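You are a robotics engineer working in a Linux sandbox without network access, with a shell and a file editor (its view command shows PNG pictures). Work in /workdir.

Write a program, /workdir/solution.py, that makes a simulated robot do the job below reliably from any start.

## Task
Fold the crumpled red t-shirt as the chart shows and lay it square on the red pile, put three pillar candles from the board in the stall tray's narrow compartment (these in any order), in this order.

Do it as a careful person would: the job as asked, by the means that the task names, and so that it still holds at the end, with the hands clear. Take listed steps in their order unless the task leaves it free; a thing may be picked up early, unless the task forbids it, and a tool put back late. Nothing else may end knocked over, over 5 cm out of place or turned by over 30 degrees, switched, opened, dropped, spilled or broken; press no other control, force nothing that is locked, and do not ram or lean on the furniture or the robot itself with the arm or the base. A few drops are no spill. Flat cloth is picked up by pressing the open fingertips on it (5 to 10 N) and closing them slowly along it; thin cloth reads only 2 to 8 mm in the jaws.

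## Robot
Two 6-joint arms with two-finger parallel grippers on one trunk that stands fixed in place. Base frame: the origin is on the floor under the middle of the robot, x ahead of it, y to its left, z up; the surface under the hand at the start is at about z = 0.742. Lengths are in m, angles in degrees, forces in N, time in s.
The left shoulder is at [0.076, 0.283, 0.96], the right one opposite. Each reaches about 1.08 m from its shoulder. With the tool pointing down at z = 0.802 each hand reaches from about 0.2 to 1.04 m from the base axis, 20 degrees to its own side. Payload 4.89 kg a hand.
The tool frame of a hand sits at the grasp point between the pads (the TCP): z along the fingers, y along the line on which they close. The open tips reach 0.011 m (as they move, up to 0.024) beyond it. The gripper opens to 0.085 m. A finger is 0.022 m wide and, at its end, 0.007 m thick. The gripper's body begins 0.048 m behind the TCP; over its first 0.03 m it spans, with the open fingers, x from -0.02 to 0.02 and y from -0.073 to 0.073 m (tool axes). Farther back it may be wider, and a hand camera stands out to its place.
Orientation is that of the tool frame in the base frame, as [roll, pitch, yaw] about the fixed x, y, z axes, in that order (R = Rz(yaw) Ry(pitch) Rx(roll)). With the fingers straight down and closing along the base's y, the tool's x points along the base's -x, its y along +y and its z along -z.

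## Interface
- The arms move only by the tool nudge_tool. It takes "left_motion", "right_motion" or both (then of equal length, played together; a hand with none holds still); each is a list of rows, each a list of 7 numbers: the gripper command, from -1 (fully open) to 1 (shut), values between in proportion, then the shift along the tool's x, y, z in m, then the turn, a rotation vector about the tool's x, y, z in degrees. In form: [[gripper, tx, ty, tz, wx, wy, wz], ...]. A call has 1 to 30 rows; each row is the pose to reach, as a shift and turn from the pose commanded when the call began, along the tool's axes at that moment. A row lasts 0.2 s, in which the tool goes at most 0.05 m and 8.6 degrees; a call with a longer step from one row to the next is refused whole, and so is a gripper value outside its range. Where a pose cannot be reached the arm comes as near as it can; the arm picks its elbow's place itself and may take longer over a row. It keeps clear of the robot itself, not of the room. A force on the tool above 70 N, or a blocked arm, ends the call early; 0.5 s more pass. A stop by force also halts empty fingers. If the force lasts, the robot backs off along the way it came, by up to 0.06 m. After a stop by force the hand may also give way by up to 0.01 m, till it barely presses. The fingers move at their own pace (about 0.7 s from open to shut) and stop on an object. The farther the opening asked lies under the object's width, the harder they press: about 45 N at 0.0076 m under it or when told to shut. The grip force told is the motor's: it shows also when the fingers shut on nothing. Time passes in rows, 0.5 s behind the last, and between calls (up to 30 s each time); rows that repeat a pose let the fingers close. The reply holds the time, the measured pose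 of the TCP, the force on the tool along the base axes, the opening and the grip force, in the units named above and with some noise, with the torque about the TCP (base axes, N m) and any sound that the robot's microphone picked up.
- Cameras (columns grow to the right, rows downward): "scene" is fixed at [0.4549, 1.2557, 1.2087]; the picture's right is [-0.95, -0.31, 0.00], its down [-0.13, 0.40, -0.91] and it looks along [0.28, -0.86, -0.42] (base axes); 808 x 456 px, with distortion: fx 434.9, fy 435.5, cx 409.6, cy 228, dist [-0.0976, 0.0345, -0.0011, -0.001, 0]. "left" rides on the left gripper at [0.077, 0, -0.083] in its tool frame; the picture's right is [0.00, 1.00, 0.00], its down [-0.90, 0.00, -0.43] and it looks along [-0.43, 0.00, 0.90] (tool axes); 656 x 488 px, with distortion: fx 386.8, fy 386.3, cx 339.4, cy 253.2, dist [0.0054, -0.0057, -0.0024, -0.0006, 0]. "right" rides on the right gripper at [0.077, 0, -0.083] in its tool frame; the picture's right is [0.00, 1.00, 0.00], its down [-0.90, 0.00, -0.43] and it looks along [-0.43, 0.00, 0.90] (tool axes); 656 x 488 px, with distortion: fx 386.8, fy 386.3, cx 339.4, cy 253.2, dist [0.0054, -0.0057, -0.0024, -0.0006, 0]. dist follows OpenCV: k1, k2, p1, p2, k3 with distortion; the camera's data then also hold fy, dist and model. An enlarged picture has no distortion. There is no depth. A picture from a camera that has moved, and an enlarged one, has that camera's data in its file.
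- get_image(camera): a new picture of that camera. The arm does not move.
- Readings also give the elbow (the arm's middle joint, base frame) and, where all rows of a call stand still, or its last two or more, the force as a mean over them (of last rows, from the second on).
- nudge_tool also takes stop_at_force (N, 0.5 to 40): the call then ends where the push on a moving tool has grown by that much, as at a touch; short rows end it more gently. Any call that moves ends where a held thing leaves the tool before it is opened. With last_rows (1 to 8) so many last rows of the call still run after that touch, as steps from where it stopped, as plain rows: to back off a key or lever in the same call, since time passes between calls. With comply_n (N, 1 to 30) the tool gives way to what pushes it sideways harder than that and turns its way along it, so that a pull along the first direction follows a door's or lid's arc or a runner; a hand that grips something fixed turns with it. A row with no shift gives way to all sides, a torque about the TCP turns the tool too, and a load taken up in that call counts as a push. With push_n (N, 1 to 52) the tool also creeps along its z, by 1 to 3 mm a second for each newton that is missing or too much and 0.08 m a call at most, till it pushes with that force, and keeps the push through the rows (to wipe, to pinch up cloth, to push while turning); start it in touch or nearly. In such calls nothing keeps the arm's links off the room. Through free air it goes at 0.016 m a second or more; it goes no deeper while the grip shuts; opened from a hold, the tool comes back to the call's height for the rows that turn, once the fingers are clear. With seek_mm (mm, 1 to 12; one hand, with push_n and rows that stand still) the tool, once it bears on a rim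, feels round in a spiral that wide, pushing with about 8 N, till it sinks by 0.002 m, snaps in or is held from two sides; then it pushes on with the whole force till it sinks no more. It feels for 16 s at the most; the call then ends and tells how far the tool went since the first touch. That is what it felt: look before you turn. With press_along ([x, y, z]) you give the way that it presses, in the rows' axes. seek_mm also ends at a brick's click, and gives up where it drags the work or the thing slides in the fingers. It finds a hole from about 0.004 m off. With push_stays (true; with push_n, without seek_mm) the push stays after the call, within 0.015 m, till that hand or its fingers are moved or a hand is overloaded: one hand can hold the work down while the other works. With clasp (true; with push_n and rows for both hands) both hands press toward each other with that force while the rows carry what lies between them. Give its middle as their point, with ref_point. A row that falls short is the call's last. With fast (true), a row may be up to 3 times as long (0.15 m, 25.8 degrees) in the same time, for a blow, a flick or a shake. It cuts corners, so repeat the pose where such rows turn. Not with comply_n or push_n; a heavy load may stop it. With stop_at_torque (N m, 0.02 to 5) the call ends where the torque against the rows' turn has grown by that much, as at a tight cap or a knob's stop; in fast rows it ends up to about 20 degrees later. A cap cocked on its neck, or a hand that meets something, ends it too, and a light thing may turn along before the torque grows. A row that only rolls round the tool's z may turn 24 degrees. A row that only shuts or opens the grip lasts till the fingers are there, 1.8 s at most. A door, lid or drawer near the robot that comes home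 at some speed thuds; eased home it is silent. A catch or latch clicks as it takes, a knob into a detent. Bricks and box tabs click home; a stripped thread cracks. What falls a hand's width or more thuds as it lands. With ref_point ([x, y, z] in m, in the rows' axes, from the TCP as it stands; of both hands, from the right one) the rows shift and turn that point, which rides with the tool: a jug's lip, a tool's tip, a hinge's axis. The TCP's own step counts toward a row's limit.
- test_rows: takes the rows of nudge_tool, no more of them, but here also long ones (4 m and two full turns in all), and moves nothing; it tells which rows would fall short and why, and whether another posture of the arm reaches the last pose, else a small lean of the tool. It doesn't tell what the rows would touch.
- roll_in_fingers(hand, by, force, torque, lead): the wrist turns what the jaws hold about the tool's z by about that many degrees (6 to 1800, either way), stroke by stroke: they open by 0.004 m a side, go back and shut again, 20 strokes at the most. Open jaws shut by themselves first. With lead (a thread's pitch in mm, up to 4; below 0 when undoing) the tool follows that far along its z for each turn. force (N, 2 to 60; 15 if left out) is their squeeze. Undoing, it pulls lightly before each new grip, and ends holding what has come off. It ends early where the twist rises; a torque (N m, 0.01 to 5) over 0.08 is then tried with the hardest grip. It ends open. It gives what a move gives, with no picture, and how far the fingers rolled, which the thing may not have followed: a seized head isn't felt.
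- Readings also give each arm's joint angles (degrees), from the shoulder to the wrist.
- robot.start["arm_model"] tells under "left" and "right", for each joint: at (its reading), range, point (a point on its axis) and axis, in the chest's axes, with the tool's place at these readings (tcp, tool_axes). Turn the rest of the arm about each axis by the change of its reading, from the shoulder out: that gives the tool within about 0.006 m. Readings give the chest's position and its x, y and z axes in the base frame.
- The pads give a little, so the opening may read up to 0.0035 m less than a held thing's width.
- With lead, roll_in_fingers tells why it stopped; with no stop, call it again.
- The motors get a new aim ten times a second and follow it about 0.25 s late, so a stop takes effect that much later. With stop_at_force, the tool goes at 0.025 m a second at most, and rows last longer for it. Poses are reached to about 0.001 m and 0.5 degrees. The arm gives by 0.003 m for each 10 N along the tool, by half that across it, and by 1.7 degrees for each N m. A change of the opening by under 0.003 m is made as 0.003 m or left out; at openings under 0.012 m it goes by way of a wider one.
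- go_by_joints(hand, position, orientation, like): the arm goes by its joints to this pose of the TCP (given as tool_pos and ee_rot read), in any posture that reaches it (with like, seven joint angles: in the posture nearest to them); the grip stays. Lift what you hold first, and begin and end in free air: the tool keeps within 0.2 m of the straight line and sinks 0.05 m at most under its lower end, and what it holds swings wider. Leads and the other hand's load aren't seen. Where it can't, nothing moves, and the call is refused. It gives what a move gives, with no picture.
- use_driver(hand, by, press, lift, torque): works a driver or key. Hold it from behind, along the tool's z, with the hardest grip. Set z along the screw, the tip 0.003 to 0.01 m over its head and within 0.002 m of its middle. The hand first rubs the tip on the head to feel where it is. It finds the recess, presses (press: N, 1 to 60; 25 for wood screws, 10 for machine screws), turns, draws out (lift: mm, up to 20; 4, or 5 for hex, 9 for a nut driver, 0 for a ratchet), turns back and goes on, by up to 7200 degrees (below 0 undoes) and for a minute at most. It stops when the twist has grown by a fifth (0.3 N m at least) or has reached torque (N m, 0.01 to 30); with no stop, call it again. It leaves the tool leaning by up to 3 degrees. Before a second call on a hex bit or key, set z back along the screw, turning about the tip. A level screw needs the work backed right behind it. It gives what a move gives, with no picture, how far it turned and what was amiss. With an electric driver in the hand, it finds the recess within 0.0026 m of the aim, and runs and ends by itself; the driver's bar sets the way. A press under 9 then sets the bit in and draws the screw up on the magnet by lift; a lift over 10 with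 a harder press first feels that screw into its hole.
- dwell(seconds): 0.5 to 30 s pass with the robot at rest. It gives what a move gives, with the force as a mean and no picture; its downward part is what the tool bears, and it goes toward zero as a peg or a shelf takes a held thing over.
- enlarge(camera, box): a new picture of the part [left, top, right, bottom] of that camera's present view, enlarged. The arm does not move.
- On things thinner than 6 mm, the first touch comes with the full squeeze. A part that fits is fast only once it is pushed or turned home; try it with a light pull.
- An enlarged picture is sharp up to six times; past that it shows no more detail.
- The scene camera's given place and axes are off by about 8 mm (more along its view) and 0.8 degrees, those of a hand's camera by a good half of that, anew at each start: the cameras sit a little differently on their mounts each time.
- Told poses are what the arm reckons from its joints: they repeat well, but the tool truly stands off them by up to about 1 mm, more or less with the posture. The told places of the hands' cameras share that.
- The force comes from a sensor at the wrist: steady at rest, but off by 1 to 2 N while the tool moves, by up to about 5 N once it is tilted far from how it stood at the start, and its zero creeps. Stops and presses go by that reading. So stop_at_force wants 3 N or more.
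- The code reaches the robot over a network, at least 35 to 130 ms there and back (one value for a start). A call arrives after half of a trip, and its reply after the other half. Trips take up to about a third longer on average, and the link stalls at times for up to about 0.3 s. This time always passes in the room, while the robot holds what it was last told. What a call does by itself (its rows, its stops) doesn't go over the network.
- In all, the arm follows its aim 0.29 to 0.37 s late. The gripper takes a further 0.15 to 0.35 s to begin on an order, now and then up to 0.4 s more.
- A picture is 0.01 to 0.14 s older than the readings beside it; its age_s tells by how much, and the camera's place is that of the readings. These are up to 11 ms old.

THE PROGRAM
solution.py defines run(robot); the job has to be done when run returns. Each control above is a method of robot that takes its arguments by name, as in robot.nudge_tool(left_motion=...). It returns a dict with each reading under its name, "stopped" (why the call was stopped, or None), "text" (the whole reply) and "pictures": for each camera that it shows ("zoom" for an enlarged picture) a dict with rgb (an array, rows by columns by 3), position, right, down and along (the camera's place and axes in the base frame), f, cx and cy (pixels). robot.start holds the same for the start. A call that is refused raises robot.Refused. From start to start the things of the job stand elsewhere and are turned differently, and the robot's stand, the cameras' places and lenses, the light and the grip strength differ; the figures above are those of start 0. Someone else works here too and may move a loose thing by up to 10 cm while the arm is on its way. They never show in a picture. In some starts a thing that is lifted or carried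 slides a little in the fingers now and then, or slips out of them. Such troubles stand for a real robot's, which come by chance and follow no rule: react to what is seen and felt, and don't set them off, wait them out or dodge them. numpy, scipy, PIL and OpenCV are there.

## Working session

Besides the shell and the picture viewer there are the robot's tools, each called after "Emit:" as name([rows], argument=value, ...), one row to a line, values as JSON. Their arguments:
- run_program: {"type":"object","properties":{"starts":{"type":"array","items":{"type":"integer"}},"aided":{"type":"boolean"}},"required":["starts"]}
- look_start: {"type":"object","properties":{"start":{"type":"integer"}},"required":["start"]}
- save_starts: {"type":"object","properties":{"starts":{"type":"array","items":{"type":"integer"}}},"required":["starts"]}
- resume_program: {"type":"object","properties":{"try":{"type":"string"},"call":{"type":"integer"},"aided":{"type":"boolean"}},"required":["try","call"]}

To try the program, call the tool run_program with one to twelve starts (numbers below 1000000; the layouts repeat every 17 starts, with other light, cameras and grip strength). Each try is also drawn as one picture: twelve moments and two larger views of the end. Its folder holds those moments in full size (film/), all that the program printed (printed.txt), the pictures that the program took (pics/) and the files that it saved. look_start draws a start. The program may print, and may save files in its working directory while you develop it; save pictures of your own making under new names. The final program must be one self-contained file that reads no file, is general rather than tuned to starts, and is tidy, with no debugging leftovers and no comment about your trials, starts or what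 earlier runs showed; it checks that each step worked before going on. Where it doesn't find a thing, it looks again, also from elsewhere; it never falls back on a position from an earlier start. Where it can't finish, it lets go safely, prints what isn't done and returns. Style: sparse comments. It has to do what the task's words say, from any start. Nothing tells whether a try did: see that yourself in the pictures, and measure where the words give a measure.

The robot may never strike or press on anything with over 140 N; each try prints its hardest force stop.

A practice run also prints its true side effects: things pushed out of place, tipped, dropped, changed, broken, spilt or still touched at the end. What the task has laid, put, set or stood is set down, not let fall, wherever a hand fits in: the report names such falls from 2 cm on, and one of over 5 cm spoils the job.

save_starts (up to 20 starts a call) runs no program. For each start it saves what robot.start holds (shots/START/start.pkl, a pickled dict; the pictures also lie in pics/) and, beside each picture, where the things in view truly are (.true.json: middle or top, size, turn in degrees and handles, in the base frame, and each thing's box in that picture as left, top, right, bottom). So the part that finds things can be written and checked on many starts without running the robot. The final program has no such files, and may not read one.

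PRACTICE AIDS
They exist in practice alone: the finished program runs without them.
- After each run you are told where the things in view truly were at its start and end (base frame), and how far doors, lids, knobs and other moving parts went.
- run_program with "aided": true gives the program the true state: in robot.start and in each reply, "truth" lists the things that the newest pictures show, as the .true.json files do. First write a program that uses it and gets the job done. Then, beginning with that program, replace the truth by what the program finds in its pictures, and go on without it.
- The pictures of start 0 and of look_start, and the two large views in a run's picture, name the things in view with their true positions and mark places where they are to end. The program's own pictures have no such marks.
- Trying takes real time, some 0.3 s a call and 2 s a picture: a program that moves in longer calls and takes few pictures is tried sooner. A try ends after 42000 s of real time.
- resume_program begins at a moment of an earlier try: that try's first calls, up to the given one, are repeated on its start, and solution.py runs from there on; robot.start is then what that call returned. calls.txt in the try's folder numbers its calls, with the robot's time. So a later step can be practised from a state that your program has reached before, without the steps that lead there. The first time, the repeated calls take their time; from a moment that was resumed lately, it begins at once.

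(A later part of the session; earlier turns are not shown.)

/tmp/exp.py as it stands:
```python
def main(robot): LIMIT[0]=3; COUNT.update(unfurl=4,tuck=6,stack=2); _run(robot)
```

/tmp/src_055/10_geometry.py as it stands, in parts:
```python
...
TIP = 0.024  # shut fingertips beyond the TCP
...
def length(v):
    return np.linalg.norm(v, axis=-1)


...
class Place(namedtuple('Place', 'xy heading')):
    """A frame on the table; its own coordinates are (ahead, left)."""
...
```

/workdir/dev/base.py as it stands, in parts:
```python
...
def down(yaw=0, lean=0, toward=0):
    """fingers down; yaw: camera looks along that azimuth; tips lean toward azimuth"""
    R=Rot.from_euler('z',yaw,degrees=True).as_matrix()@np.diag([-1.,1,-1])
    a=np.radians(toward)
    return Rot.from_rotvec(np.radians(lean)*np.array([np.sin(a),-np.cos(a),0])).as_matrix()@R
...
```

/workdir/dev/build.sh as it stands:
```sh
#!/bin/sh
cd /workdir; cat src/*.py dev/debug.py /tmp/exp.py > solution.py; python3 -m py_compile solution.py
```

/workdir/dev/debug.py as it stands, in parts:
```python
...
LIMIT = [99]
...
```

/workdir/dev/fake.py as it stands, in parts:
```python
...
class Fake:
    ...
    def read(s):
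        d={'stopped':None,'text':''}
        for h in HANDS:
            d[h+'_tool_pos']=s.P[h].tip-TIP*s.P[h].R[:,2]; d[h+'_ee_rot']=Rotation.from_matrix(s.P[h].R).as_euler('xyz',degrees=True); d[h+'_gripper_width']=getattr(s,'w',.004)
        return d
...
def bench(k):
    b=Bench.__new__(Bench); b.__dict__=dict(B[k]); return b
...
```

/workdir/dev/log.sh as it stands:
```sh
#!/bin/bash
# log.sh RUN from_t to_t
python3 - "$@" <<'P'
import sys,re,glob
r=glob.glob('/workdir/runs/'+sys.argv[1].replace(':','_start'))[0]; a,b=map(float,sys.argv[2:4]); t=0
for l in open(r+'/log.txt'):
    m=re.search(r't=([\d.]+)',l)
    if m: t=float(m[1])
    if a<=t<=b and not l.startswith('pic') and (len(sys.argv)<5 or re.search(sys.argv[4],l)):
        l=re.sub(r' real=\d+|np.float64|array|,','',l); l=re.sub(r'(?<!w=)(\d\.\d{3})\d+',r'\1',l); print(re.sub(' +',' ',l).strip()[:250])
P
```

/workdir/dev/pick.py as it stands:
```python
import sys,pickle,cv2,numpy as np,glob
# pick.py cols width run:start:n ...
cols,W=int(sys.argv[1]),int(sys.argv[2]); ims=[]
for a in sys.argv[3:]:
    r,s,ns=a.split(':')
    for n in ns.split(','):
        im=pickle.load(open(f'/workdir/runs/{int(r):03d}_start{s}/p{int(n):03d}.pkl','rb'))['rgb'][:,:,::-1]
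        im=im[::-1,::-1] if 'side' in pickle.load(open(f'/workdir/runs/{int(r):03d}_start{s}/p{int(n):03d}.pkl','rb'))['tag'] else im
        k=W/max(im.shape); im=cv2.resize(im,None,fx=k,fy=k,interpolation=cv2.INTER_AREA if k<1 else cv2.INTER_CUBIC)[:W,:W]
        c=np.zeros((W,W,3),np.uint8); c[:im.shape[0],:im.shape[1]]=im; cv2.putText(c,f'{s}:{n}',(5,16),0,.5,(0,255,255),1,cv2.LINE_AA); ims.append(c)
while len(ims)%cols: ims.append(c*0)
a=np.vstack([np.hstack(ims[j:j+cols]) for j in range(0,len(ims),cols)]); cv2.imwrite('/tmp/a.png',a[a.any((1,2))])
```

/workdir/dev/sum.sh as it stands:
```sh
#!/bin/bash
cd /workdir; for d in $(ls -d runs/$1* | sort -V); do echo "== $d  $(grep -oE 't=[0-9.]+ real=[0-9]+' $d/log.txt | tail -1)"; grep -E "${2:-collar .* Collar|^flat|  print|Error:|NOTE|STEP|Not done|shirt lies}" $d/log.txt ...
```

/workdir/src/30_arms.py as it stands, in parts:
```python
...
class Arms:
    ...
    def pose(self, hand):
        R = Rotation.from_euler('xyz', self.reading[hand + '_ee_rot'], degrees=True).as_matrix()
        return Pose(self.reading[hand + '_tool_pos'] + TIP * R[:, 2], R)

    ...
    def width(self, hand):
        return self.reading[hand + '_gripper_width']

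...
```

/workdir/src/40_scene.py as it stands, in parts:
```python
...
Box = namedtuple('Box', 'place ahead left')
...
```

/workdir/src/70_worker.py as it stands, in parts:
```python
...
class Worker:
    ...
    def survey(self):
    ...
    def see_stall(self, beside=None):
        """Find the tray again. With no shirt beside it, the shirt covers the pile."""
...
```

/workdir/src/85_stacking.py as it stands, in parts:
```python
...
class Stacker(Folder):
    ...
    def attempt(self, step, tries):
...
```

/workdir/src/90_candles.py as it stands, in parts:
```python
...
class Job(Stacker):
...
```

```bash
cd /workdir; W=230 dev/sum.sh 068 'STEP|NOTE|^packet|Error:|shirt lies' | sed -E 's/Place\(.*//'; ASP=1 python3 dev/sheet.py 068 9 190 ortho
```

```text
== runs/068_start187  t=574.8 real=4079
STEP unfurl call 21 t=56.2
STEP draw call 35 t=100.2 left 
STEP lay_out call 43 t=124.8 
STEP unfurl call 55 t=162.3
STEP draw call 69 t=216.0 left 
STEP lay_out call 77 t=240.3 
STEP tuck call 89 t=278.5 
STEP tuck call 100 t=324.8 
STEP stack call 111 t=364.2 
STEP carry call 113 t=367.3 
packet box [235 223] ext [250 242] at [ 118 -484] -3.5 out 12 print [-54  11] 1 fault 17
packet true [(-12, -522), (157, -616), (264, -428), (36, -354), (252, -479), (178, -580), (182, -506), (126, -526)] high 6
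NOTE the folded shirt is not neat ['place_shirt', 'traced', 'stack'] t=407.9
STEP unfurl call 128 t=428.4
NOTE the shirt was not found ['place_shirt', 'fold_sides', 'spread', 'traced', 'unfurl', 'take_far_end', '_cloth', '__init__'] t=461.1
STEP unfurl call 148 t=501.5
NOTE the shirt was not found ['place_shirt', 'fold_sides', 'spread', 'traced', 'unfurl', 'take_far_end', '_cloth', '__init__'] t=534.9
STEP unfurl call 169 t=574.8
RuntimeError: enough unfurl
== runs/068_start188  t=537.0 real=2721
STEP unfurl call 21 t=47.8
STEP draw call 35 t=89.3 right 
STEP lay_out call 43 t=112.0 
STEP tuck call 55 t=147.4 
STEP tuck call 66 t=183.5 
STEP tuck call 77 t=231.8 
STEP stack call 88 t=261.0 
STEP slide_tray call 90 t=263.9 
STEP carry call 99 t=280.4 
STEP square_up call 108 t=315.3
packet patted [(-118, 94), (-121, -87), (116, -98), (108, 102), (117, 42), (118, -76), (48, -3), (52, -25)] high 30
packet box [236 209] ext [243 230] at [-5 -6] 0.7 out 11 print [-56   7] -3 fault 5
packet true [(-119, 94), (-121, -87), (116, -97), (107, 103), (117, 43), (118, -75), (47, -2), (52, -24)] high 30
packet patted [(-119, 94), (-121, -88), (111, -97), (107, 103), (116, 42), (117, -67), (47, -2), (52, -24)] high 38
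packet box [236 203] ext [243 216] at [-4 -1] 0.7 out 8 print [-55   3] -3 fault -8
packet true [(-118, 95), (-121, -87), (111, -97), (108, 103), (117, 42), (117, -67), (48, -2), (52, -24)] high 38
STEP slide_tray call 122 t=359.9 
STEP stock_candles call 131 t=375.3
NOTE the candle is not where it was ['traced', 'stock_candles', 'move_candle'] t=485.1
STEP stock_candles call 191 t=485.1
NOTE the candle is not where it was ['traced', 'stock_candles', 'move_candle'] t=502.7
STEP stock_candles call 203 t=502.7
NOTE the candle is not where it was ['traced', 'stock_candles', 'move_candle'] t=520.1
STEP stock_candles call 215 t=520.1
NOTE the candle is not where it was ['traced', 'stock_candles', 'move_candle'] t=537.0
RuntimeError: too many setbacks
== runs/068_start192  t=782.9 real=4603
STEP unfurl call 21 t=46.8
STEP draw call 35 t=92.7 right 
STEP lay_out call 43 t=116.3 
STEP lay_out call 55 t=154.2 
STEP lay_out call 67 t=188.8 
STEP unfurl call 79 t=222.6
STEP draw call 92 t=273.3 left 
STEP lay_out call 100 t=295.9 
STEP tuck call 112 t=330.3 
STEP tuck call 123 t=377.2 
STEP tuck call 134 t=416.1 
STEP tuck call 145 t=460.5 
STEP stack call 156 t=497.7 
STEP slide_tray call 158 t=500.7 
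STEP carry call 167 t=517.9 
STEP square_up call 176 t=552.8
packet patted [(-112, -99), (114, -107), (70, 99), (-121, 75), (97, 30), (120, -79), (52, -21), (35, -26)] high 44
packet box [232 206] ext [242 217] at [ -3 -11] 3.0 out 6 print [-54  -3] -4 fault -8
packet true [(-111, -99), (115, -106), (70, 100), (-121, 75), (98, 31), (120, -78), (52, -20), (36, -26)] high 44
STEP drag call 184 t=578.3 
packet box [230 207] ext [241 218] at [ -1 -10] 3.7 out 8 print [-56   1] -4 fault -7
packet true [(-109, -99), (115, -106), (71, 100), (-120, 76), (98, 30), (120, -78), (53, -19), (38, -23)] high 44
STEP drag call 191 t=592.2 
packet box [230 208] ext [243 218] at [ -2 -11] 3.8 out 9 print [-55   2] -2 fault -7
packet true [(-110, -96), (115, -106), (70, 101), (-121, 76), (98, 30), (120, -78), (53, -18), (37, -22)] high 45
STEP drag call 198 t=606.9 
NOTE the shirt is not square on the pile ['traced', 'square_up', 'centre_packet'] t=617.5
STEP square_up call 203 t=617.5
packet patted [(-113, -96), (115, -106), (86, 83), (-121, 78), (98, 31), (119, -77), (53, -17), (38, -20)] high 45
packet box [231 207] ext [241 216] at [ -2 -11] 2.5 out 8 print [-54   2] 0 fault -8
packet true [(-113, -96), (115, -106), (86, 83), (-121, 77), (98, 31), (119, -77), (52, -17), (38, -20)] high 45
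STEP drag call 211 t=646.2 
packet box [230 207] ext [241 217] at [ -2 -10] 2.6 out 8 print [-53   3] 1 fault -8
packet true [(-113, -96), (114, -106), (87, 84), (-121, 77), (98, 31), (119, -77), (52, -15), (38, -19)] high 46
STEP drag call 218 t=658.7 
packet box [230 208] ext [242 217] at [ -1 -10] 2.6 out 9 print [-54   5] 2 fault -7
packet true [(-112, -96), (114, -106), (87, 84), (-121, 77), (98, 31), (119, -77), (54, -15), (39, -19)] high 47
STEP slide_tray call 225 t=671.4 
STEP stock_candles call 234 t=686.7
The shirt lies folded on the pile and three candles stand in the narrow compartment.
== runs/068_start195  t=359.4 real=3000
STEP unfurl call 21 t=52.5
STEP draw call 35 t=91.3 left 
STEP lay_out call 43 t=115.5 
STEP unfurl call 55 t=154.6
STEP draw call 69 t=197.5 left 
STEP lay_out call 81 t=230.8 
STEP unfurl call 81 t=230.8
STEP draw call 94 t=273.3 left 
STEP unfurl call 102 t=298.3
STEP draw call 114 t=333.6 left 
STEP unfurl call 122 t=359.4
RuntimeError: enough unfurl
```

View /tmp/a.png

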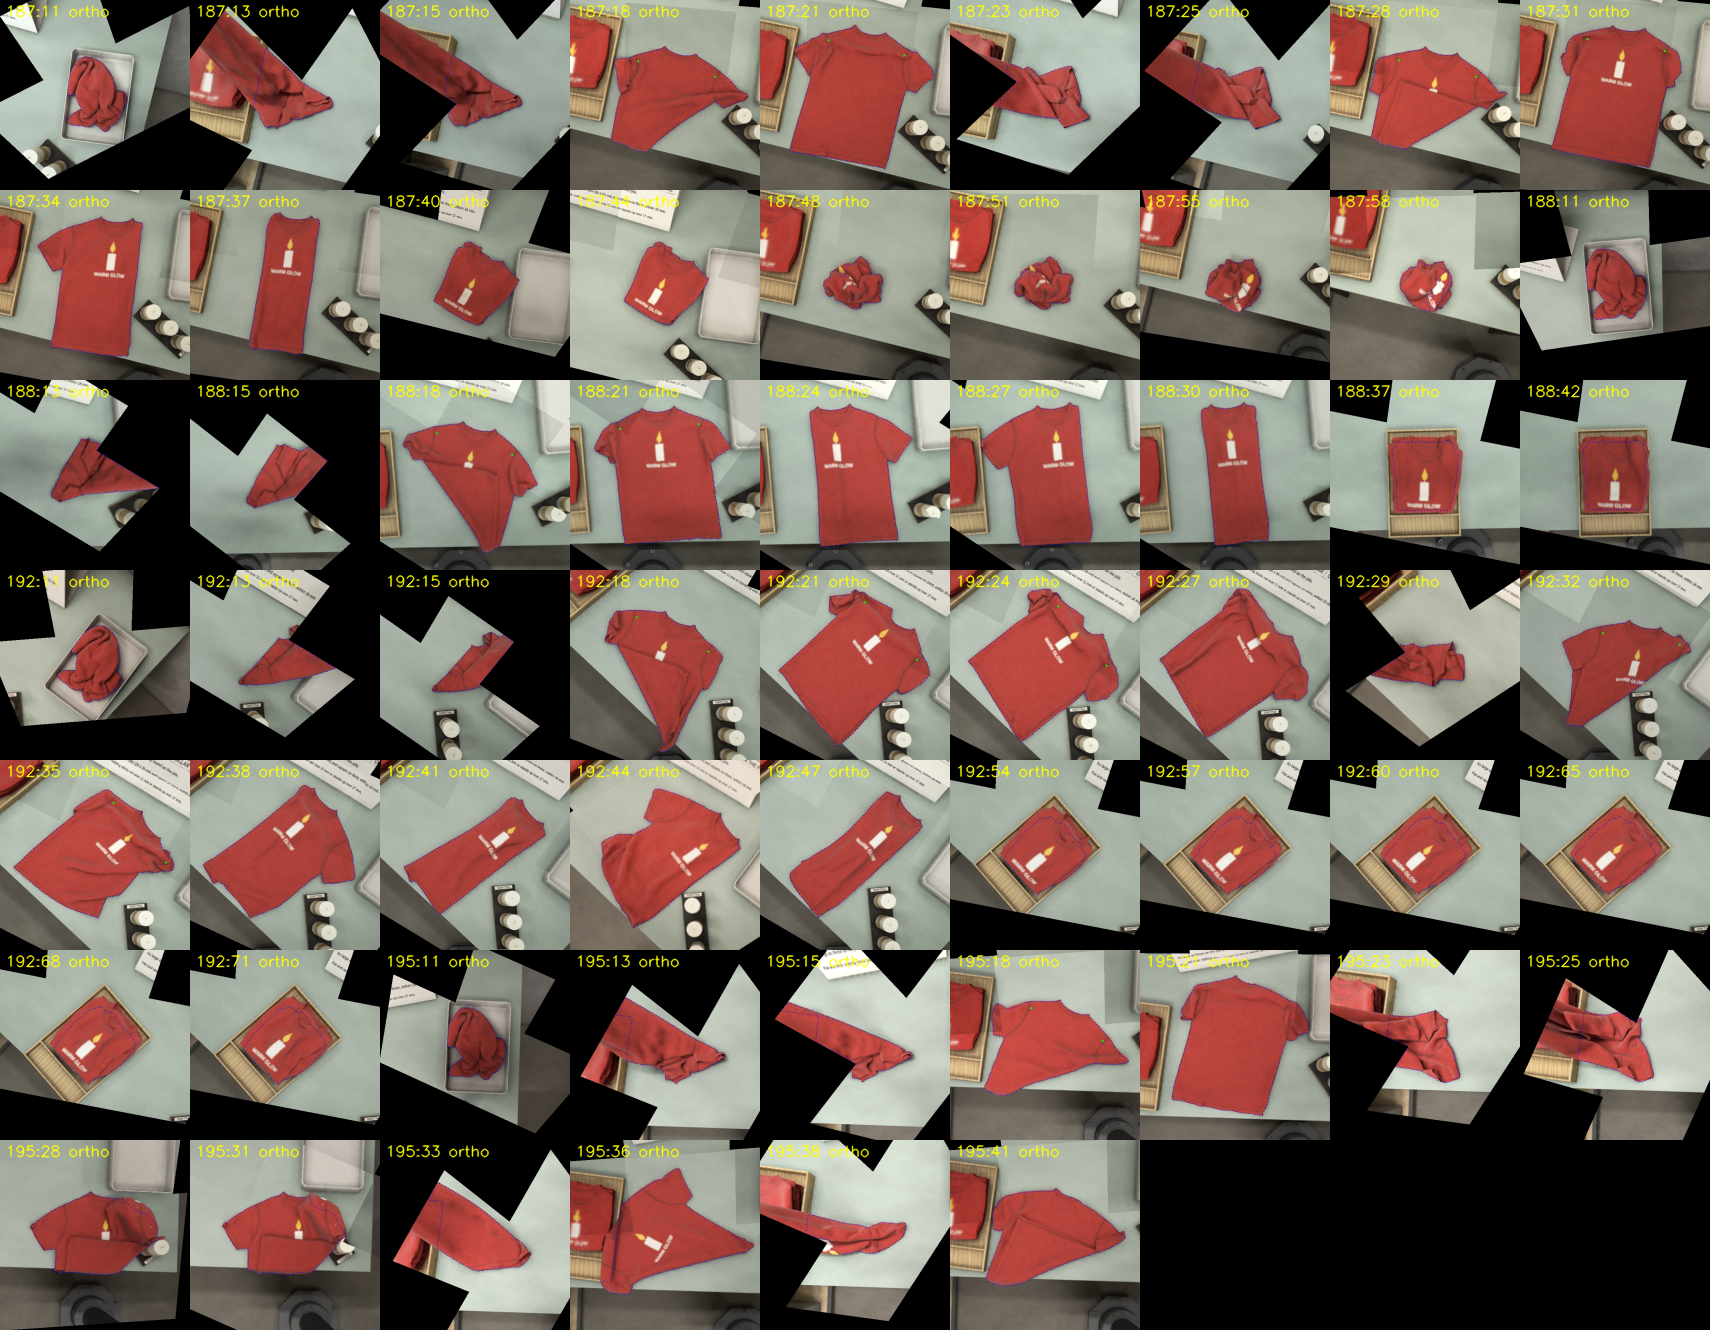

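```bash
cd /workdir && dev/log.sh 068:188 440 487 | cut -c1-220; grep '^pic' runs/068_start188/log.txt | tail -22 | cut -c1-90
```

```text
[see_candles/overlook/travel] t=440.1 l: p=[0.370 0.480 1.174] F=[0.0 0.6 -0.3] w=0.0851 r: p=[0.648 -0.347 1.132] F=[-0.8 0.6 -0.8] w=0.0848
route r: yaw 0 leans [0 0 0 0 0 0 0]
[stock_candles/move_candle/travel] t=443.2 l: p=[0.370 0.480 1.174] F=[-0.3 0.7 -0.2] w=0.0851 r: p=[0.594 -0.355 0.916] F=[-0.4 0.7 0.1] w=0.0848
[move_candle/grasp/follow] t=445.5 r: p=[0.595 -0.354 0.791] F=[-1.4 0.0 0.1] w=0.0848
[stock_candles/move_candle/grasp] t=447.4 r: p=[0.595 -0.354 0.791] F=[-1.14 -0.19 -0.05] w=0.0474
[stock_candles/move_candle/follow] t=451.9 r: p=[0.478 0.319 0.830] F=[-0.4 -1.6 1.0] w=0.0467
[move_candle/set_down/follow] t=452.8 r: p=[0.480 0.321 0.821] F=[-1.3 -0.5 2.4] w=0.0464
[stock_candles/move_candle/set_down] t=454.6 r: p=[0.481 0.321 0.810] F=[-1.1 0.9 -1.5] w=0.0464 stopped in row 6 (right hand): the force on the tool changed by as much as was asked; the commanded pose now lies on the ro
[move_candle/set_down/follow] t=455.6 r: p=[0.474 0.32 0.821] F=[-0.4 0.9 -1.9] w=0.0464
[stock_candles/move_candle/set_down] t=457.6 r: p=[0.473 0.319 0.806] F=[-1.0 0.7 -0.1] w=0.0464 stopped in row 7 (right hand): the force on the tool changed by as much as was asked; the commanded pose now lies on the ro
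[move_candle/set_down/follow] t=458.6 r: p=[0.488 0.320 0.821] F=[-1.0 0.6 -2.1] w=0.0464
[stock_candles/move_candle/set_down] t=460.6 r: p=[0.488 0.321 0.806] F=[-0.5 1.0 0.0] w=0.0464 stopped in row 7 (right hand): the force on the tool changed by as much as was asked; the commanded pose now lies on the row
[move_candle/set_down/follow] t=461.5 r: p=[0.481 0.320 0.820] F=[-0.2 0.8 -0.7] w=0.0464
[stock_candles/move_candle/set_down] t=463.6 r: p=[0.481 0.320 0.805] F=[-0.2 0.3 -1.4] w=0.0464 stopped in row 8 (right hand): the force on the tool changed by as much as was asked; the commanded pose now lies on the ro
[stock_candles/move_candle/release] t=465.5 r: p=[0.480 0.320 0.877] F=[-0.8 0.3 -0.6] w=0.0621
[see_stall/overlook/travel] t=470.2 l: p=[0.675 0.400 1.192] F=[-0.4 -0.3 -0.1] w=0.0851 r: p=[0.370 -0.480 1.171] F=[-0.9 0.4 -0.8] w=0.0851
[see_candles/overlook/travel] t=472.9 l: p=[0.532 0.394 1.132] F=[-1.0 0.5 0.1] w=0.0851 r: p=[0.370 -0.480 1.174] F=[-0.8 0.3 -0.3] w=0.0848
[see_candles/overlook/travel] t=475.4 l: p=[0.370 0.479 1.173] F=[0.0 1.4 0.5] w=0.0851 r: p=[0.615 -0.277 1.131] F=[-0.9 0.3 -0.7] w=0.0848
[see_candles/overlook/travel] t=477.7 l: p=[0.369 0.480 1.173] F=[0.0 -0.5 0.2] w=0.0851 r: p=[0.576 -0.029 1.133] F=[-1.0 0.4 -0.8] w=0.0848
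[see_candles/overlook/travel] t=481.9 l: p=[0.551 0.141 1.133] F=[0.1 -0.6 -0.5] w=0.0851 r: p=[0.37 -0.479 1.172] F=[-1.1 0.6 -0.2] w=0.0848
route l: yaw 0 leans [0 0 0 0 0 0 0]
[stock_candles/move_candle/travel] t=485.1 l: p=[0.484 0.266 0.916] F=[-0.3 0.0 -0.8] w=0.0851 r: p=[0.369 -0.480 1.174] F=[-0.9 0.3 -0.4] w=0.0848
NOTE the candle is not where it was ['traced' 'stock_candles' 'move_candle'] t=485.1
STEP stock_candles call 191 t=485.1
pic 60 right stock_candles/loose_candle/see_candles/overlook {'own_corners': [[0.765, 0.45
pic 61 right stock_candles/loose_candle/see_candles/overlook {'own_corners': [[0.765, 0.45
pic 62 left stock_candles/loose_candle/see_candles/overlook {'own_corners': [[0.765, 0.45,
pic 63 left stock_candles/move_candle {'own_corners': [[0.765, 0.45, 0.79], [0.77, 0.341, 
pic 64 left stock_candles/see_stall/overlook {'own_corners': [[0.765, 0.45, 0.79], [0.77, 
pic 65 left stock_candles/see_candles/overlook {'own_corners': [[0.765, 0.45, 0.79], [0.77
pic 66 right stock_candles/loose_candle/see_candles/overlook {'own_corners': [[0.765, 0.45
pic 67 right stock_candles/loose_candle/see_candles/overlook {'own_corners': [[0.765, 0.45
pic 68 left stock_candles/loose_candle/see_candles/overlook {'own_corners': [[0.765, 0.45,
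pic 69 left stock_candles/move_candle {'own_corners': [[0.765, 0.45, 0.79], [0.77, 0.341, 
pic 70 left stock_candles/see_stall/overlook {'own_corners': [[0.765, 0.45, 0.79], [0.77, 
pic 71 left stock_candles/see_candles/overlook {'own_corners': [[0.765, 0.45, 0.79], [0.77
pic 72 right stock_candles/loose_candle/see_candles/overlook {'own_corners': [[0.765, 0.45
pic 73 right stock_candles/loose_candle/see_candles/overlook {'own_corners': [[0.765, 0.45
pic 74 left stock_candles/loose_candle/see_candles/overlook {'own_corners': [[0.765, 0.45,
pic 75 left stock_candles/move_candle {'own_corners': [[0.765, 0.45, 0.79], [0.77, 0.341, 
pic 76 left stock_candles/see_stall/overlook {'own_corners': [[0.765, 0.45, 0.79], [0.77, 
pic 77 left stock_candles/see_candles/overlook {'own_corners': [[0.765, 0.45, 0.79], [0.77
pic 78 right stock_candles/loose_candle/see_candles/overlook {'own_corners': [[0.765, 0.45
pic 79 right stock_candles/loose_candle/see_candles/overlook {'own_corners': [[0.765, 0.45
pic 80 left stock_candles/loose_candle/see_candles/overlook {'own_corners': [[0.765, 0.45,
pic 81 left stock_candles/move_candle {'own_corners': [[0.765, 0.45, 0.79], [0.77, 0.341, 
```

```bash
cd /workdir && python3 dev/pick.py 3 560 068:188:59,62,63; python3 - <<'E'
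exec(open('/workdir/dev/load.py').read())
p=pickle.load(open('/workdir/runs/068_start188/p063.pkl','rb'))
for t in p['truth']:
    if 'candle' in t['name'] or 'compart' in t['name']: print(t)
E
grep -E 'set_down|grasp\]|move_candle/follow' runs/068_start188/log.txt | sed -E 's/real=[0-9]+//' | cut -c1-140; ls runs/068_start188 | grep -v pkl; grep -n -A3 -E '^ *(16[0-9]|17[0-9])' runs/068_start188/calls.txt | head -5 | cut -c1-200
```

```text
{'name': 'pillar candle', 'centre': [0.474, 0.47, 0.775], 'size': [0.047, 0.047, 0.075], 'yaw': 98.0, 'tilt': 0, 'foot_top_z': [0.737, 0.812]}
{'name': "stall tray's narrow compartment", 'top': [0.477, 0.397, 0.737], 'size': [0.232, 0.064], 'yaw': -87.0}
{'name': 'pillar candle', 'centre': [0.478, 0.397, 0.775], 'size': [0.047, 0.047, 0.075], 'yaw': 5.0, 'tilt': 0, 'foot_top_z': [0.737, 0.812]}
{'name': 'pillar candle', 'centre': [0.482, 0.3, 0.771], 'size': [0.047, 0.047, 0.075], 'yaw': -153.0, 'tilt': 109, 'foot_top_z': [0.728, 0.814]}
  [stack/slide_tray/grasp] t=271.5  l: p=[0.4416, 0.3922, 0.7655] F=[-0.38, 0.36, 0.2] w=0.0061
  [return_tray/slide_tray/grasp] t=368.0  l: p=[0.3893, 0.3159, 0.766] F=[0.8, 0.36, 0.85] w=0.0061
  [stock_candles/move_candle/grasp] t=392.3  l: p=[0.5288, -0.226, 0.7926] F=[0.53, 0.56, 0.19] w=0.0474
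  [stock_candles/move_candle/follow] t=396.9  l: p=[0.4739, 0.4672, 0.8305] F=[0.3, -0.5, -1.3] w=0.0467
  [move_candle/set_down/follow] t=397.8  l: p=[0.4729, 0.4683, 0.8216] F=[0.9, 0.4, -1.2] w=0.0467
  [stock_candles/move_candle/set_down] t=401.0  l: p=[0.4728, 0.4686, 0.7899] F=[0.7, 0.3, -0.3] w=0.0467 stopped in row 13 (left hand): the
  [stock_candles/move_candle/grasp] t=421.7  l: p=[0.5613, -0.2916, 0.7924] F=[0.54, 0.78, -0.04] w=0.0474
  [stock_candles/move_candle/follow] t=426.4  l: p=[0.4759, 0.3954, 0.8292] F=[0.9, -0.4, -0.8] w=0.0474
  [move_candle/set_down/follow] t=427.3  l: p=[0.4778, 0.3952, 0.8214] F=[0.1, 0.1, -1.3] w=0.0474
  [stock_candles/move_candle/set_down] t=430.5  l: p=[0.4784, 0.3953, 0.7894] F=[-0.3, 0.8, -0.4] w=0.0474 stopped in row 13 (left hand): th
  [stock_candles/move_candle/grasp] t=447.4  r: p=[0.595, -0.3548, 0.7918] F=[-1.14, -0.19, -0.05] w=0.0474
  [stock_candles/move_candle/follow] t=451.9  r: p=[0.4783, 0.3191, 0.8308] F=[-0.4, -1.6, 1.0] w=0.0467
  [move_candle/set_down/follow] t=452.8  r: p=[0.4807, 0.3213, 0.8213] F=[-1.3, -0.5, 2.4] w=0.0464
  [stock_candles/move_candle/set_down] t=454.6  r: p=[0.4811, 0.3212, 0.8107] F=[-1.1, 0.9, -1.5] w=0.0464 stopped in row 6 (right hand): th
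  [move_candle/set_down/follow] t=455.6  r: p=[0.4741, 0.32, 0.8213] F=[-0.4, 0.9, -1.9] w=0.0464
  [stock_candles/move_candle/set_down] t=457.6  r: p=[0.4739, 0.3194, 0.8065] F=[-1.0, 0.7, -0.1] w=0.0464 stopped in row 7 (right hand): th
  [move_candle/set_down/follow] t=458.6  r: p=[0.4889, 0.3209, 0.8216] F=[-1.0, 0.6, -2.1] w=0.0464
  [stock_candles/move_candle/set_down] t=460.6  r: p=[0.4888, 0.3212, 0.8066] F=[-0.5, 1.0, 0.0] w=0.0464 stopped in row 7 (right hand): the
  [move_candle/set_down/follow] t=461.5  r: p=[0.4819, 0.3204, 0.8208] F=[-0.2, 0.8, -0.7] w=0.0464
  [stock_candles/move_candle/set_down] t=463.6  r: p=[0.4816, 0.3205, 0.8051] F=[-0.2, 0.3, -1.4] w=0.0464 stopped in row 8 (right hand): th
calls.txt
film
film.png
log.txt
pics
printed.txt
solution.py
160:160 427.3 s nudge_tool
161:161 430.5 s nudge_tool
162:162 432.6 s nudge_tool
163:163 435.8 s nudge_tool
164:164 435.9 s get_image
```

View /tmp/a.png

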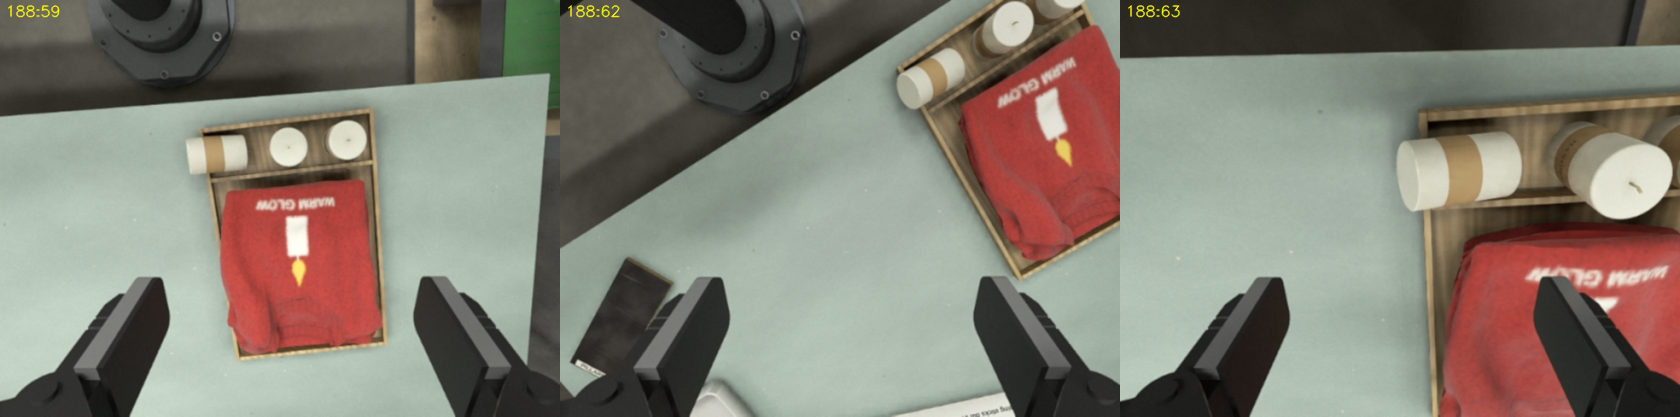

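```bash
cd /workdir && cat > /tmp/cand.py <<'E'
def in_hand(job, hand, tag):
    r = SPY.get_image(camera=hand); tip, R = job.arms.pose(hand); tcp = tip - TIP * R[:, 2]
    cs = [t for t in r['truth'] if t['name'] == 'pillar candle']
    t = min(cs, key=lambda t: length(t['centre'] - tcp), default=None)
    print('HELD', tag, hand, t and (np.round(1000 * R.T @ (t['centre'] - tcp)), t['tilt']), job.arms.width(hand))
_grasp, _set_down = Job.grasp, Job.set_down
def grasp(s, down, *a): _grasp(s, down, *a); in_hand(s, *down[-1], 'grasp')
def set_down(s, hand, *a): in_hand(s, hand, 'over'); _set_down(s, hand, *a)
Job.grasp, Job.set_down = grasp, set_down
def main(robot):
    LIMIT[0] = 2; job = Job(robot); job.survey(); job.see_stall = lambda: Job.see_stall(job, Box(Place(job.bench.shirt, 0), .01, .01)); job.attempt(job.stock_candles, 3)
E
cp /tmp/cand.py /tmp/exp.py && dev/build.sh
```

```text
(no output)
```

Emit:
run_program(starts=[188,104,136,141,200,201,202,203], aided=true)

```text
start 188: the program ran to its end; ended at 129 s after 71 calls; force stops 0; side effects: none; picture: runs/069_start188/film.png
truly, at the start (base frame, m): red t-shirt middle [0.905, -0.288, 0.758], its own corners (two of the hem, then the upper outer ends) [[0.886, -0.367, 0.736], [0.795, -0.22, 0.737], [0.925, -0.222, 0.736], [0.92, -0.308, 0.736]], the middle of its top edge [0.926, -0.219, 0.737], 19% lying open; pillar candle middle [0.529, -0.227, 0.778], turned 27.0 degrees; stall tray's narrow compartment top [0.476, 0.395, 0.737], turned -85.0 degrees; pillar candle middle [0.562, -0.291, 0.778], turned 27.0 degrees; pillar candle middle [0.595, -0.355, 0.778], turned 27.0 degrees; board middle [0.566, -0.3, 0.736], turned 27.0 degrees; folded red t-shirt middle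 [0.65, 0.409, 0.768], turned -85.0 degrees; plastic tray middle [0.887, -0.303, 0.749], turned -85.0 degrees; folded red t-shirt middle [0.66, 0.415, 0.747], turned -86.0 degrees; stall tray middle [0.619, 0.407, 0.742], turned -85.0 degrees; folding chart middle [1.059, 0.063, 0.864], turned -105.0 degrees
truly, at the end (base frame, m): red t-shirt middle [0.905, -0.288, 0.758], its own corners (two of the hem, then the upper outer ends) [[0.886, -0.367, 0.736], [0.795, -0.22, 0.737], [0.925, -0.222, 0.736], [0.92, -0.308, 0.736]], the middle of its top edge [0.926, -0.219, 0.737], 19% lying open; pillar candle middle [0.471, 0.468, 0.775], turned 95.0 degrees; stall tray's narrow compartment top [0.476, 0.395, 0.737], turned -85.0 degrees; pillar candle middle [0.476, 0.396, 0.775], turned 5.0 degrees; pillar candle middle [0.482, 0.321, 0.775], turned 120.0 degrees; folded red t-shirt middle [0.65, 0.409, 0.768], turned -85.0 degrees; stall tray middle [0.619, 0.407, 0.742], turned -85.0 degrees; folded red t-shirt middle [0.66, 0.415, 0.747], turned -86.0 degrees

start 104: the program ran to its end; ended at 149 s after 84 calls; force stops 0; side effects: none; picture: runs/069_start104/film.png
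truly, at the start (base frame, m): red t-shirt middle [1.002, -0.556, 0.773], its own corners (two of the hem, then the upper outer ends) [[0.974, -0.632, 0.752], [0.901, -0.475, 0.752], [1.03, -0.492, 0.752], [1.014, -0.577, 0.751]], the middle of its top edge [1.031, -0.49, 0.752], 19% lying open; pillar candle middle [0.642, -0.544, 0.793], turned 157.0 degrees; stall tray's narrow compartment top [0.738, 0.235, 0.752], turned -102.0 degrees; pillar candle middle [0.699, -0.412, 0.793], turned 157.0 degrees; pillar candle middle [0.67, -0.478, 0.793], turned 157.0 degrees; board middle [0.674, -0.469, 0.751], turned 157.0 degrees
truly, at the end (base frame, m): red t-shirt middle [1.002, -0.556, 0.773], its own corners (two of the hem, then the upper outer ends) [[0.974, -0.632, 0.752], [0.901, -0.475, 0.752], [1.03, -0.492, 0.752], [1.014, -0.577, 0.751]], the middle of its top edge [1.031, -0.49, 0.752], 19% lying open; pillar candle middle [0.76, 0.309, 0.79], turned -78.0 degrees; stall tray's narrow compartment top [0.738, 0.235, 0.752], turned -102.0 degrees; pillar candle middle [0.738, 0.233, 0.79], turned 153.0 degrees; pillar candle middle [0.726, 0.159, 0.79], turned -117.0 degrees; folded red t-shirt middle [0.91, 0.199, 0.784], turned -101.0 degrees; stall tray middle [0.879, 0.205, 0.757], turned -102.0 degrees; folded red t-shirt middle [0.918, 0.2, 0.763], turned -102.0 degrees

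start 136: the program ran to its end; ended at 120 s after 71 calls; force stops 0; side effects: none; picture: runs/069_start136/film.png
truly, at the start (base frame, m): red t-shirt middle [0.846, -0.015, 0.769], its own corners (two of the hem, then the upper outer ends) [[0.81, -0.088, 0.748], [0.754, 0.076, 0.748], [0.88, 0.046, 0.748], [0.856, -0.037, 0.748]], the middle of its top edge [0.882, 0.048, 0.748], 19% lying open; pillar candle middle [0.541, 0.056, 0.789], turned -43.0 degrees; stall tray's narrow compartment top [0.689, 0.737, 0.749], turned -102.0 degrees; pillar candle middle [0.59, 0.109, 0.789], turned -43.0 degrees; pillar candle middle [0.639, 0.161, 0.789], turned -43.0 degrees; board middle [0.583, 0.101, 0.747], turned -43.0 degrees; plastic tray middle [0.825, -0.025, 0.761], turned -98.0 degrees; folded red t-shirt middle [0.861, 0.702, 0.78], turned -101.0 degrees
truly, at the end (base frame, m): red t-shirt middle [0.846, -0.015, 0.769], its own corners (two of the hem, then the upper outer ends) [[0.81, -0.088, 0.748], [0.754, 0.076, 0.748], [0.88, 0.046, 0.748], [0.856, -0.037, 0.748]], the middle of its top edge [0.882, 0.048, 0.748], 19% lying open; pillar candle middle [0.709, 0.81, 0.786], turned 92.0 degrees; stall tray's narrow compartment top [0.689, 0.737, 0.749], turned -102.0 degrees; pillar candle middle [0.69, 0.736, 0.786], turned -16.0 degrees; pillar candle middle [0.674, 0.662, 0.786], turned 24.0 degrees; folded red t-shirt middle [0.861, 0.702, 0.78], turned -101.0 degrees; stall tray middle [0.83, 0.708, 0.754], turned -102.0 degrees; folded red t-shirt middle [0.871, 0.703, 0.759], turned -102.0 degrees

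start 141: the program ran to its end; ended at 134 s after 71 calls; force stops 0; side effects: none; picture: runs/069_start141/film.png
truly, at the start (base frame, m): red t-shirt middle [0.721, -0.372, 0.767], its own corners (two of the hem, then the upper outer ends) [[0.654, -0.418, 0.746], [0.685, -0.248, 0.746], [0.78, -0.336, 0.746], [0.719, -0.396, 0.745]], the middle of its top edge [0.783, -0.335, 0.746], 19% lying open; pillar candle middle [0.501, -0.076, 0.787], turned 95.0 degrees; stall tray's narrow compartment top [0.994, 0.524, 0.746], turned -141.0 degrees; pillar candle middle [0.573, -0.07, 0.787], turned 95.0 degrees; pillar candle middle [0.429, -0.083, 0.787], turned 95.0 degrees; plastic tray middle [0.697, -0.371, 0.759], turned -127.0 degrees; board middle [0.511, -0.076, 0.745], turned 95.0 degrees
truly, at the end (base frame, m): red t-shirt middle [0.721, -0.372, 0.767], its own corners (two of the hem, then the upper outer ends) [[0.654, -0.418, 0.746], [0.685, -0.248, 0.746], [0.78, -0.336, 0.746], [0.719, -0.396, 0.745]], the middle of its top edge [0.783, -0.335, 0.746], 19% lying open; pillar candle middle [1.055, 0.571, 0.784], turned -130.0 degrees; pillar candle middle [0.991, 0.523, 0.784], turned 118.0 degrees; pillar candle middle [0.937, 0.476, 0.784], turned 140.0 degrees; folded red t-shirt middle [1.104, 0.388, 0.778], turned -140.0 degrees; stall tray middle [1.084, 0.412, 0.752], turned -141.0 degrees

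start 200: the program ran to its end; ended at 130 s after 71 calls; force stops 0; side effects: none; picture: runs/069_start200/film.png
truly, at the start (base frame, m): red t-shirt middle [0.799, -0.321, 0.763], its own corners (two of the hem, then the upper outer ends) [[0.777, -0.399, 0.742], [0.693, -0.248, 0.742], [0.822, -0.256, 0.741], [0.813, -0.341, 0.741]], the middle of its top edge [0.823, -0.253, 0.742], 19% lying open; pillar candle middle [0.506, -0.338, 0.783], turned 178.0 degrees; stall tray's narrow compartment top [0.41, 0.364, 0.742], turned -70.0 degrees; pillar candle middle [0.509, -0.266, 0.783], turned 178.0 degrees; pillar candle middle [0.512, -0.194, 0.783], turned 178.0 degrees; board middle [0.51, -0.256, 0.741], turned 178.0 degrees; plastic tray middle [0.78, -0.335, 0.754], turned -88.0 degrees
truly, at the end (base frame, m): red t-shirt middle [0.799, -0.321, 0.763], its own corners (two of the hem, then the upper outer ends) [[0.777, -0.399, 0.742], [0.693, -0.248, 0.742], [0.822, -0.256, 0.741], [0.813, -0.341, 0.741]], the middle of its top edge [0.823, -0.253, 0.742], 19% lying open; pillar candle middle [0.386, 0.435, 0.78], turned -93.0 degrees; pillar candle middle [0.412, 0.366, 0.78], turned -160.0 degrees; pillar candle middle [0.437, 0.296, 0.78], turned -71.0 degrees; folded red t-shirt middle [0.575, 0.424, 0.773], turned -69.0 degrees; stall tray middle [0.545, 0.414, 0.747], turned -70.0 degrees; folded red t-shirt middle [0.582, 0.432, 0.753], turned -70.0 degrees

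start 201: the program ran to its end; ended at 143 s after 71 calls; force stops 0; side effects: none; picture: runs/069_start201/film.png
truly, at the start (base frame, m): red t-shirt middle [0.975, -0.414, 0.774], its own corners (two of the hem, then the upper outer ends) [[0.953, -0.492, 0.753], [0.868, -0.342, 0.753], [0.997, -0.348, 0.752], [0.989, -0.434, 0.752]], the middle of its top edge [0.999, -0.346, 0.753], 19% lying open; pillar candle middle [0.671, -0.314, 0.794], turned 173.0 degrees; stall tray's narrow compartment top [0.644, 0.45, 0.753], turned -110.0 degrees; pillar candle middle [0.663, -0.385, 0.794], turned 173.0 degrees; pillar candle middle [0.68, -0.242, 0.794], turned 173.0 degrees; board middle [0.672, -0.304, 0.752], turned 173.0 degrees
truly, at the end (base frame, m): red t-shirt middle [0.975, -0.414, 0.774], its own corners (two of the hem, then the upper outer ends) [[0.953, -0.492, 0.753], [0.868, -0.342, 0.753], [0.997, -0.348, 0.752], [0.989, -0.434, 0.752]], the middle of its top edge [0.999, -0.346, 0.753], 19% lying open; pillar candle middle [0.67, 0.52, 0.791], turned -97.0 degrees; pillar candle middle [0.643, 0.448, 0.791], turned -52.0 degrees; pillar candle middle [0.62, 0.379, 0.791], turned -120.0 degrees; folded red t-shirt middle [0.808, 0.39, 0.784], turned -109.0 degrees; stall tray middle [0.779, 0.401, 0.758], turned -110.0 degrees; folded red t-shirt middle [0.814, 0.384, 0.764], turned -111.0 degrees

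start 202: the program ran to its end; ended at 130 s after 71 calls; force stops 0; side effects: none; picture: runs/069_start202/film.png
truly, at the start (base frame, m): red t-shirt middle [1.001, -0.58, 0.764], its own corners (two of the hem, then the upper outer ends) [[0.966, -0.653, 0.742], [0.908, -0.491, 0.742], [1.034, -0.519, 0.742], [1.011, -0.602, 0.742]], the middle of its top edge [1.036, -0.517, 0.743], 19% lying open; pillar candle middle [0.705, -0.519, 0.783], turned -168.0 degrees; stall tray's narrow compartment top [0.712, 0.231, 0.743], turned -110.0 degrees; pillar candle middle [0.691, -0.448, 0.783], turned -168.0 degrees; pillar candle middle [0.676, -0.378, 0.783], turned -168.0 degrees; board middle [0.689, -0.438, 0.741], turned -168.0 degrees
truly, at the end (base frame, m): red t-shirt middle [1.001, -0.58, 0.764], its own corners (two of the hem, then the upper outer ends) [[0.966, -0.653, 0.742], [0.908, -0.491, 0.742], [1.034, -0.519, 0.742], [1.011, -0.602, 0.742]], the middle of its top edge [1.036, -0.517, 0.743], 19% lying open; pillar candle middle [0.736, 0.299, 0.78], turned -56.0 degrees; pillar candle middle [0.711, 0.23, 0.78], turned -33.0 degrees; pillar candle middle [0.685, 0.161, 0.78], turned -101.0 degrees; folded red t-shirt middle [0.877, 0.171, 0.774], turned -109.0 degrees; stall tray middle [0.847, 0.182, 0.748], turned -110.0 degrees; folded red t-shirt middle [0.882, 0.163, 0.753], turned -111.0 degrees

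start 203: the program ran to its end; ended at 152 s after 74 calls; force stops 0; side effects: pillar candle was let fall 3 cm into its place; picture: runs/069_start203/film.png
truly, at the start (base frame, m): red t-shirt middle [0.899, -0.335, 0.769], its own corners (two of the hem, then the upper outer ends) [[0.882, -0.414, 0.748], [0.788, -0.269, 0.748], [0.918, -0.268, 0.747], [0.915, -0.354, 0.747]], the middle of its top edge [0.919, -0.265, 0.748], 19% lying open; pillar candle middle [0.599, -0.455, 0.789], turned 7.0 degrees; stall tray's narrow compartment top [0.336, 0.35, 0.748], turned -70.0 degrees; pillar candle middle [0.59, -0.384, 0.789], turned 7.0 degrees; pillar candle middle [0.581, -0.312, 0.789], turned 7.0 degrees; board middle [0.592, -0.394, 0.747], turned 7.0 degrees; folding chart middle [0.954, 0.121, 0.875], turned -90.0 degrees
truly, at the end (base frame, m): red t-shirt middle [0.899, -0.335, 0.769], its own corners (two of the hem, then the upper outer ends) [[0.882, -0.414, 0.748], [0.788, -0.269, 0.748], [0.918, -0.268, 0.747], [0.915, -0.354, 0.747]], the middle of its top edge [0.919, -0.265, 0.748], 19% lying open; pillar candle middle [0.315, 0.416, 0.786], turned 145.0 degrees; stall tray's narrow compartment top [0.336, 0.35, 0.748], turned -70.0 degrees; pillar candle middle [0.335, 0.349, 0.786], turned 31.0 degrees; pillar candle middle [0.361, 0.281, 0.786], turned 121.0 degrees; folded red t-shirt middle [0.501, 0.41, 0.779], turned -69.0 degrees; stall tray middle [0.471, 0.4, 0.753], turned -70.0 degrees; folded red t-shirt middle [0.508, 0.42, 0.758], turned -70.0 degrees
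```

```bash
cd /workdir; W=170 dev/sum.sh 069 'HELD over|NOTE|Error:'
```

```text
== runs/069_start104  t=148.9 real=172
NOTE stopped in row 6 (right hand): the held thing left the tool; the commanded pose is now the measured one ['traced', 'stock_candles', 'move_candle', 'follow', 'move'] 
HELD over right (([-5.,  0., 21.]), 0) 0.046
HELD over right (([ 6.,  1., 15.]), 1) 0.047
HELD over right (([ 4.,  0., 15.]), 0) 0.047
== runs/069_start136  t=120.1 real=132
HELD over left (([ 3.,  1., 15.]), 0) 0.047
HELD over left (([ 3., -0., 15.]), 0) 0.047
HELD over left (([ 3.,  0., 15.]), 0) 0.047
== runs/069_start141  t=134.1 real=158
HELD over left (([-6.,  0., 15.]), 0) 0.047
HELD over left (([ 6., -0., 14.]), 1) 0.047
HELD over left (([ 2., -0., 15.]), 0) 0.047
== runs/069_start188  t=128.6 real=146
HELD over left (([-1., -0., 15.]), 0) 0.047
HELD over left (([-1., -0., 16.]), 0) 0.047
HELD over right (([-0.,  1., 14.]), 0) 0.046
== runs/069_start200  t=129.5 real=141
HELD over left (([ 1.,  0., 15.]), 0) 0.047
HELD over left (([ 1., -0., 14.]), 0) 0.047
HELD over left (([-0.,  0., 16.]), 0) 0.047
== runs/069_start201  t=142.6 real=168
HELD over left (([-2., -1., 14.]), 0) 0.046
HELD over left (([ 7.,  0., 14.]), 0) 0.046
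HELD over right (([ 5.,  0., 13.]), 0) 0.046
== runs/069_start202  t=130.3 real=141
HELD over right (([ 6., -0., 12.]), 0) 0.046
HELD over right (([ 3., -0., 17.]), 0) 0.046
HELD over right (([ 1., -1., 14.]), 0) 0.046
== runs/069_start203  t=151.6 real=173
HELD over right (([-1., -1., 15.]), 0) 0.046
NOTE a pose was not reached ['traced', 'stock_candles', 'move_candle', 'set_down', 'set_down', 'move'] t=70.5
HELD over right (([ 1.,  1., 15.]), 0) 0.046
HELD over right (([-2.,  0., 15.]), 1) 0.046
```

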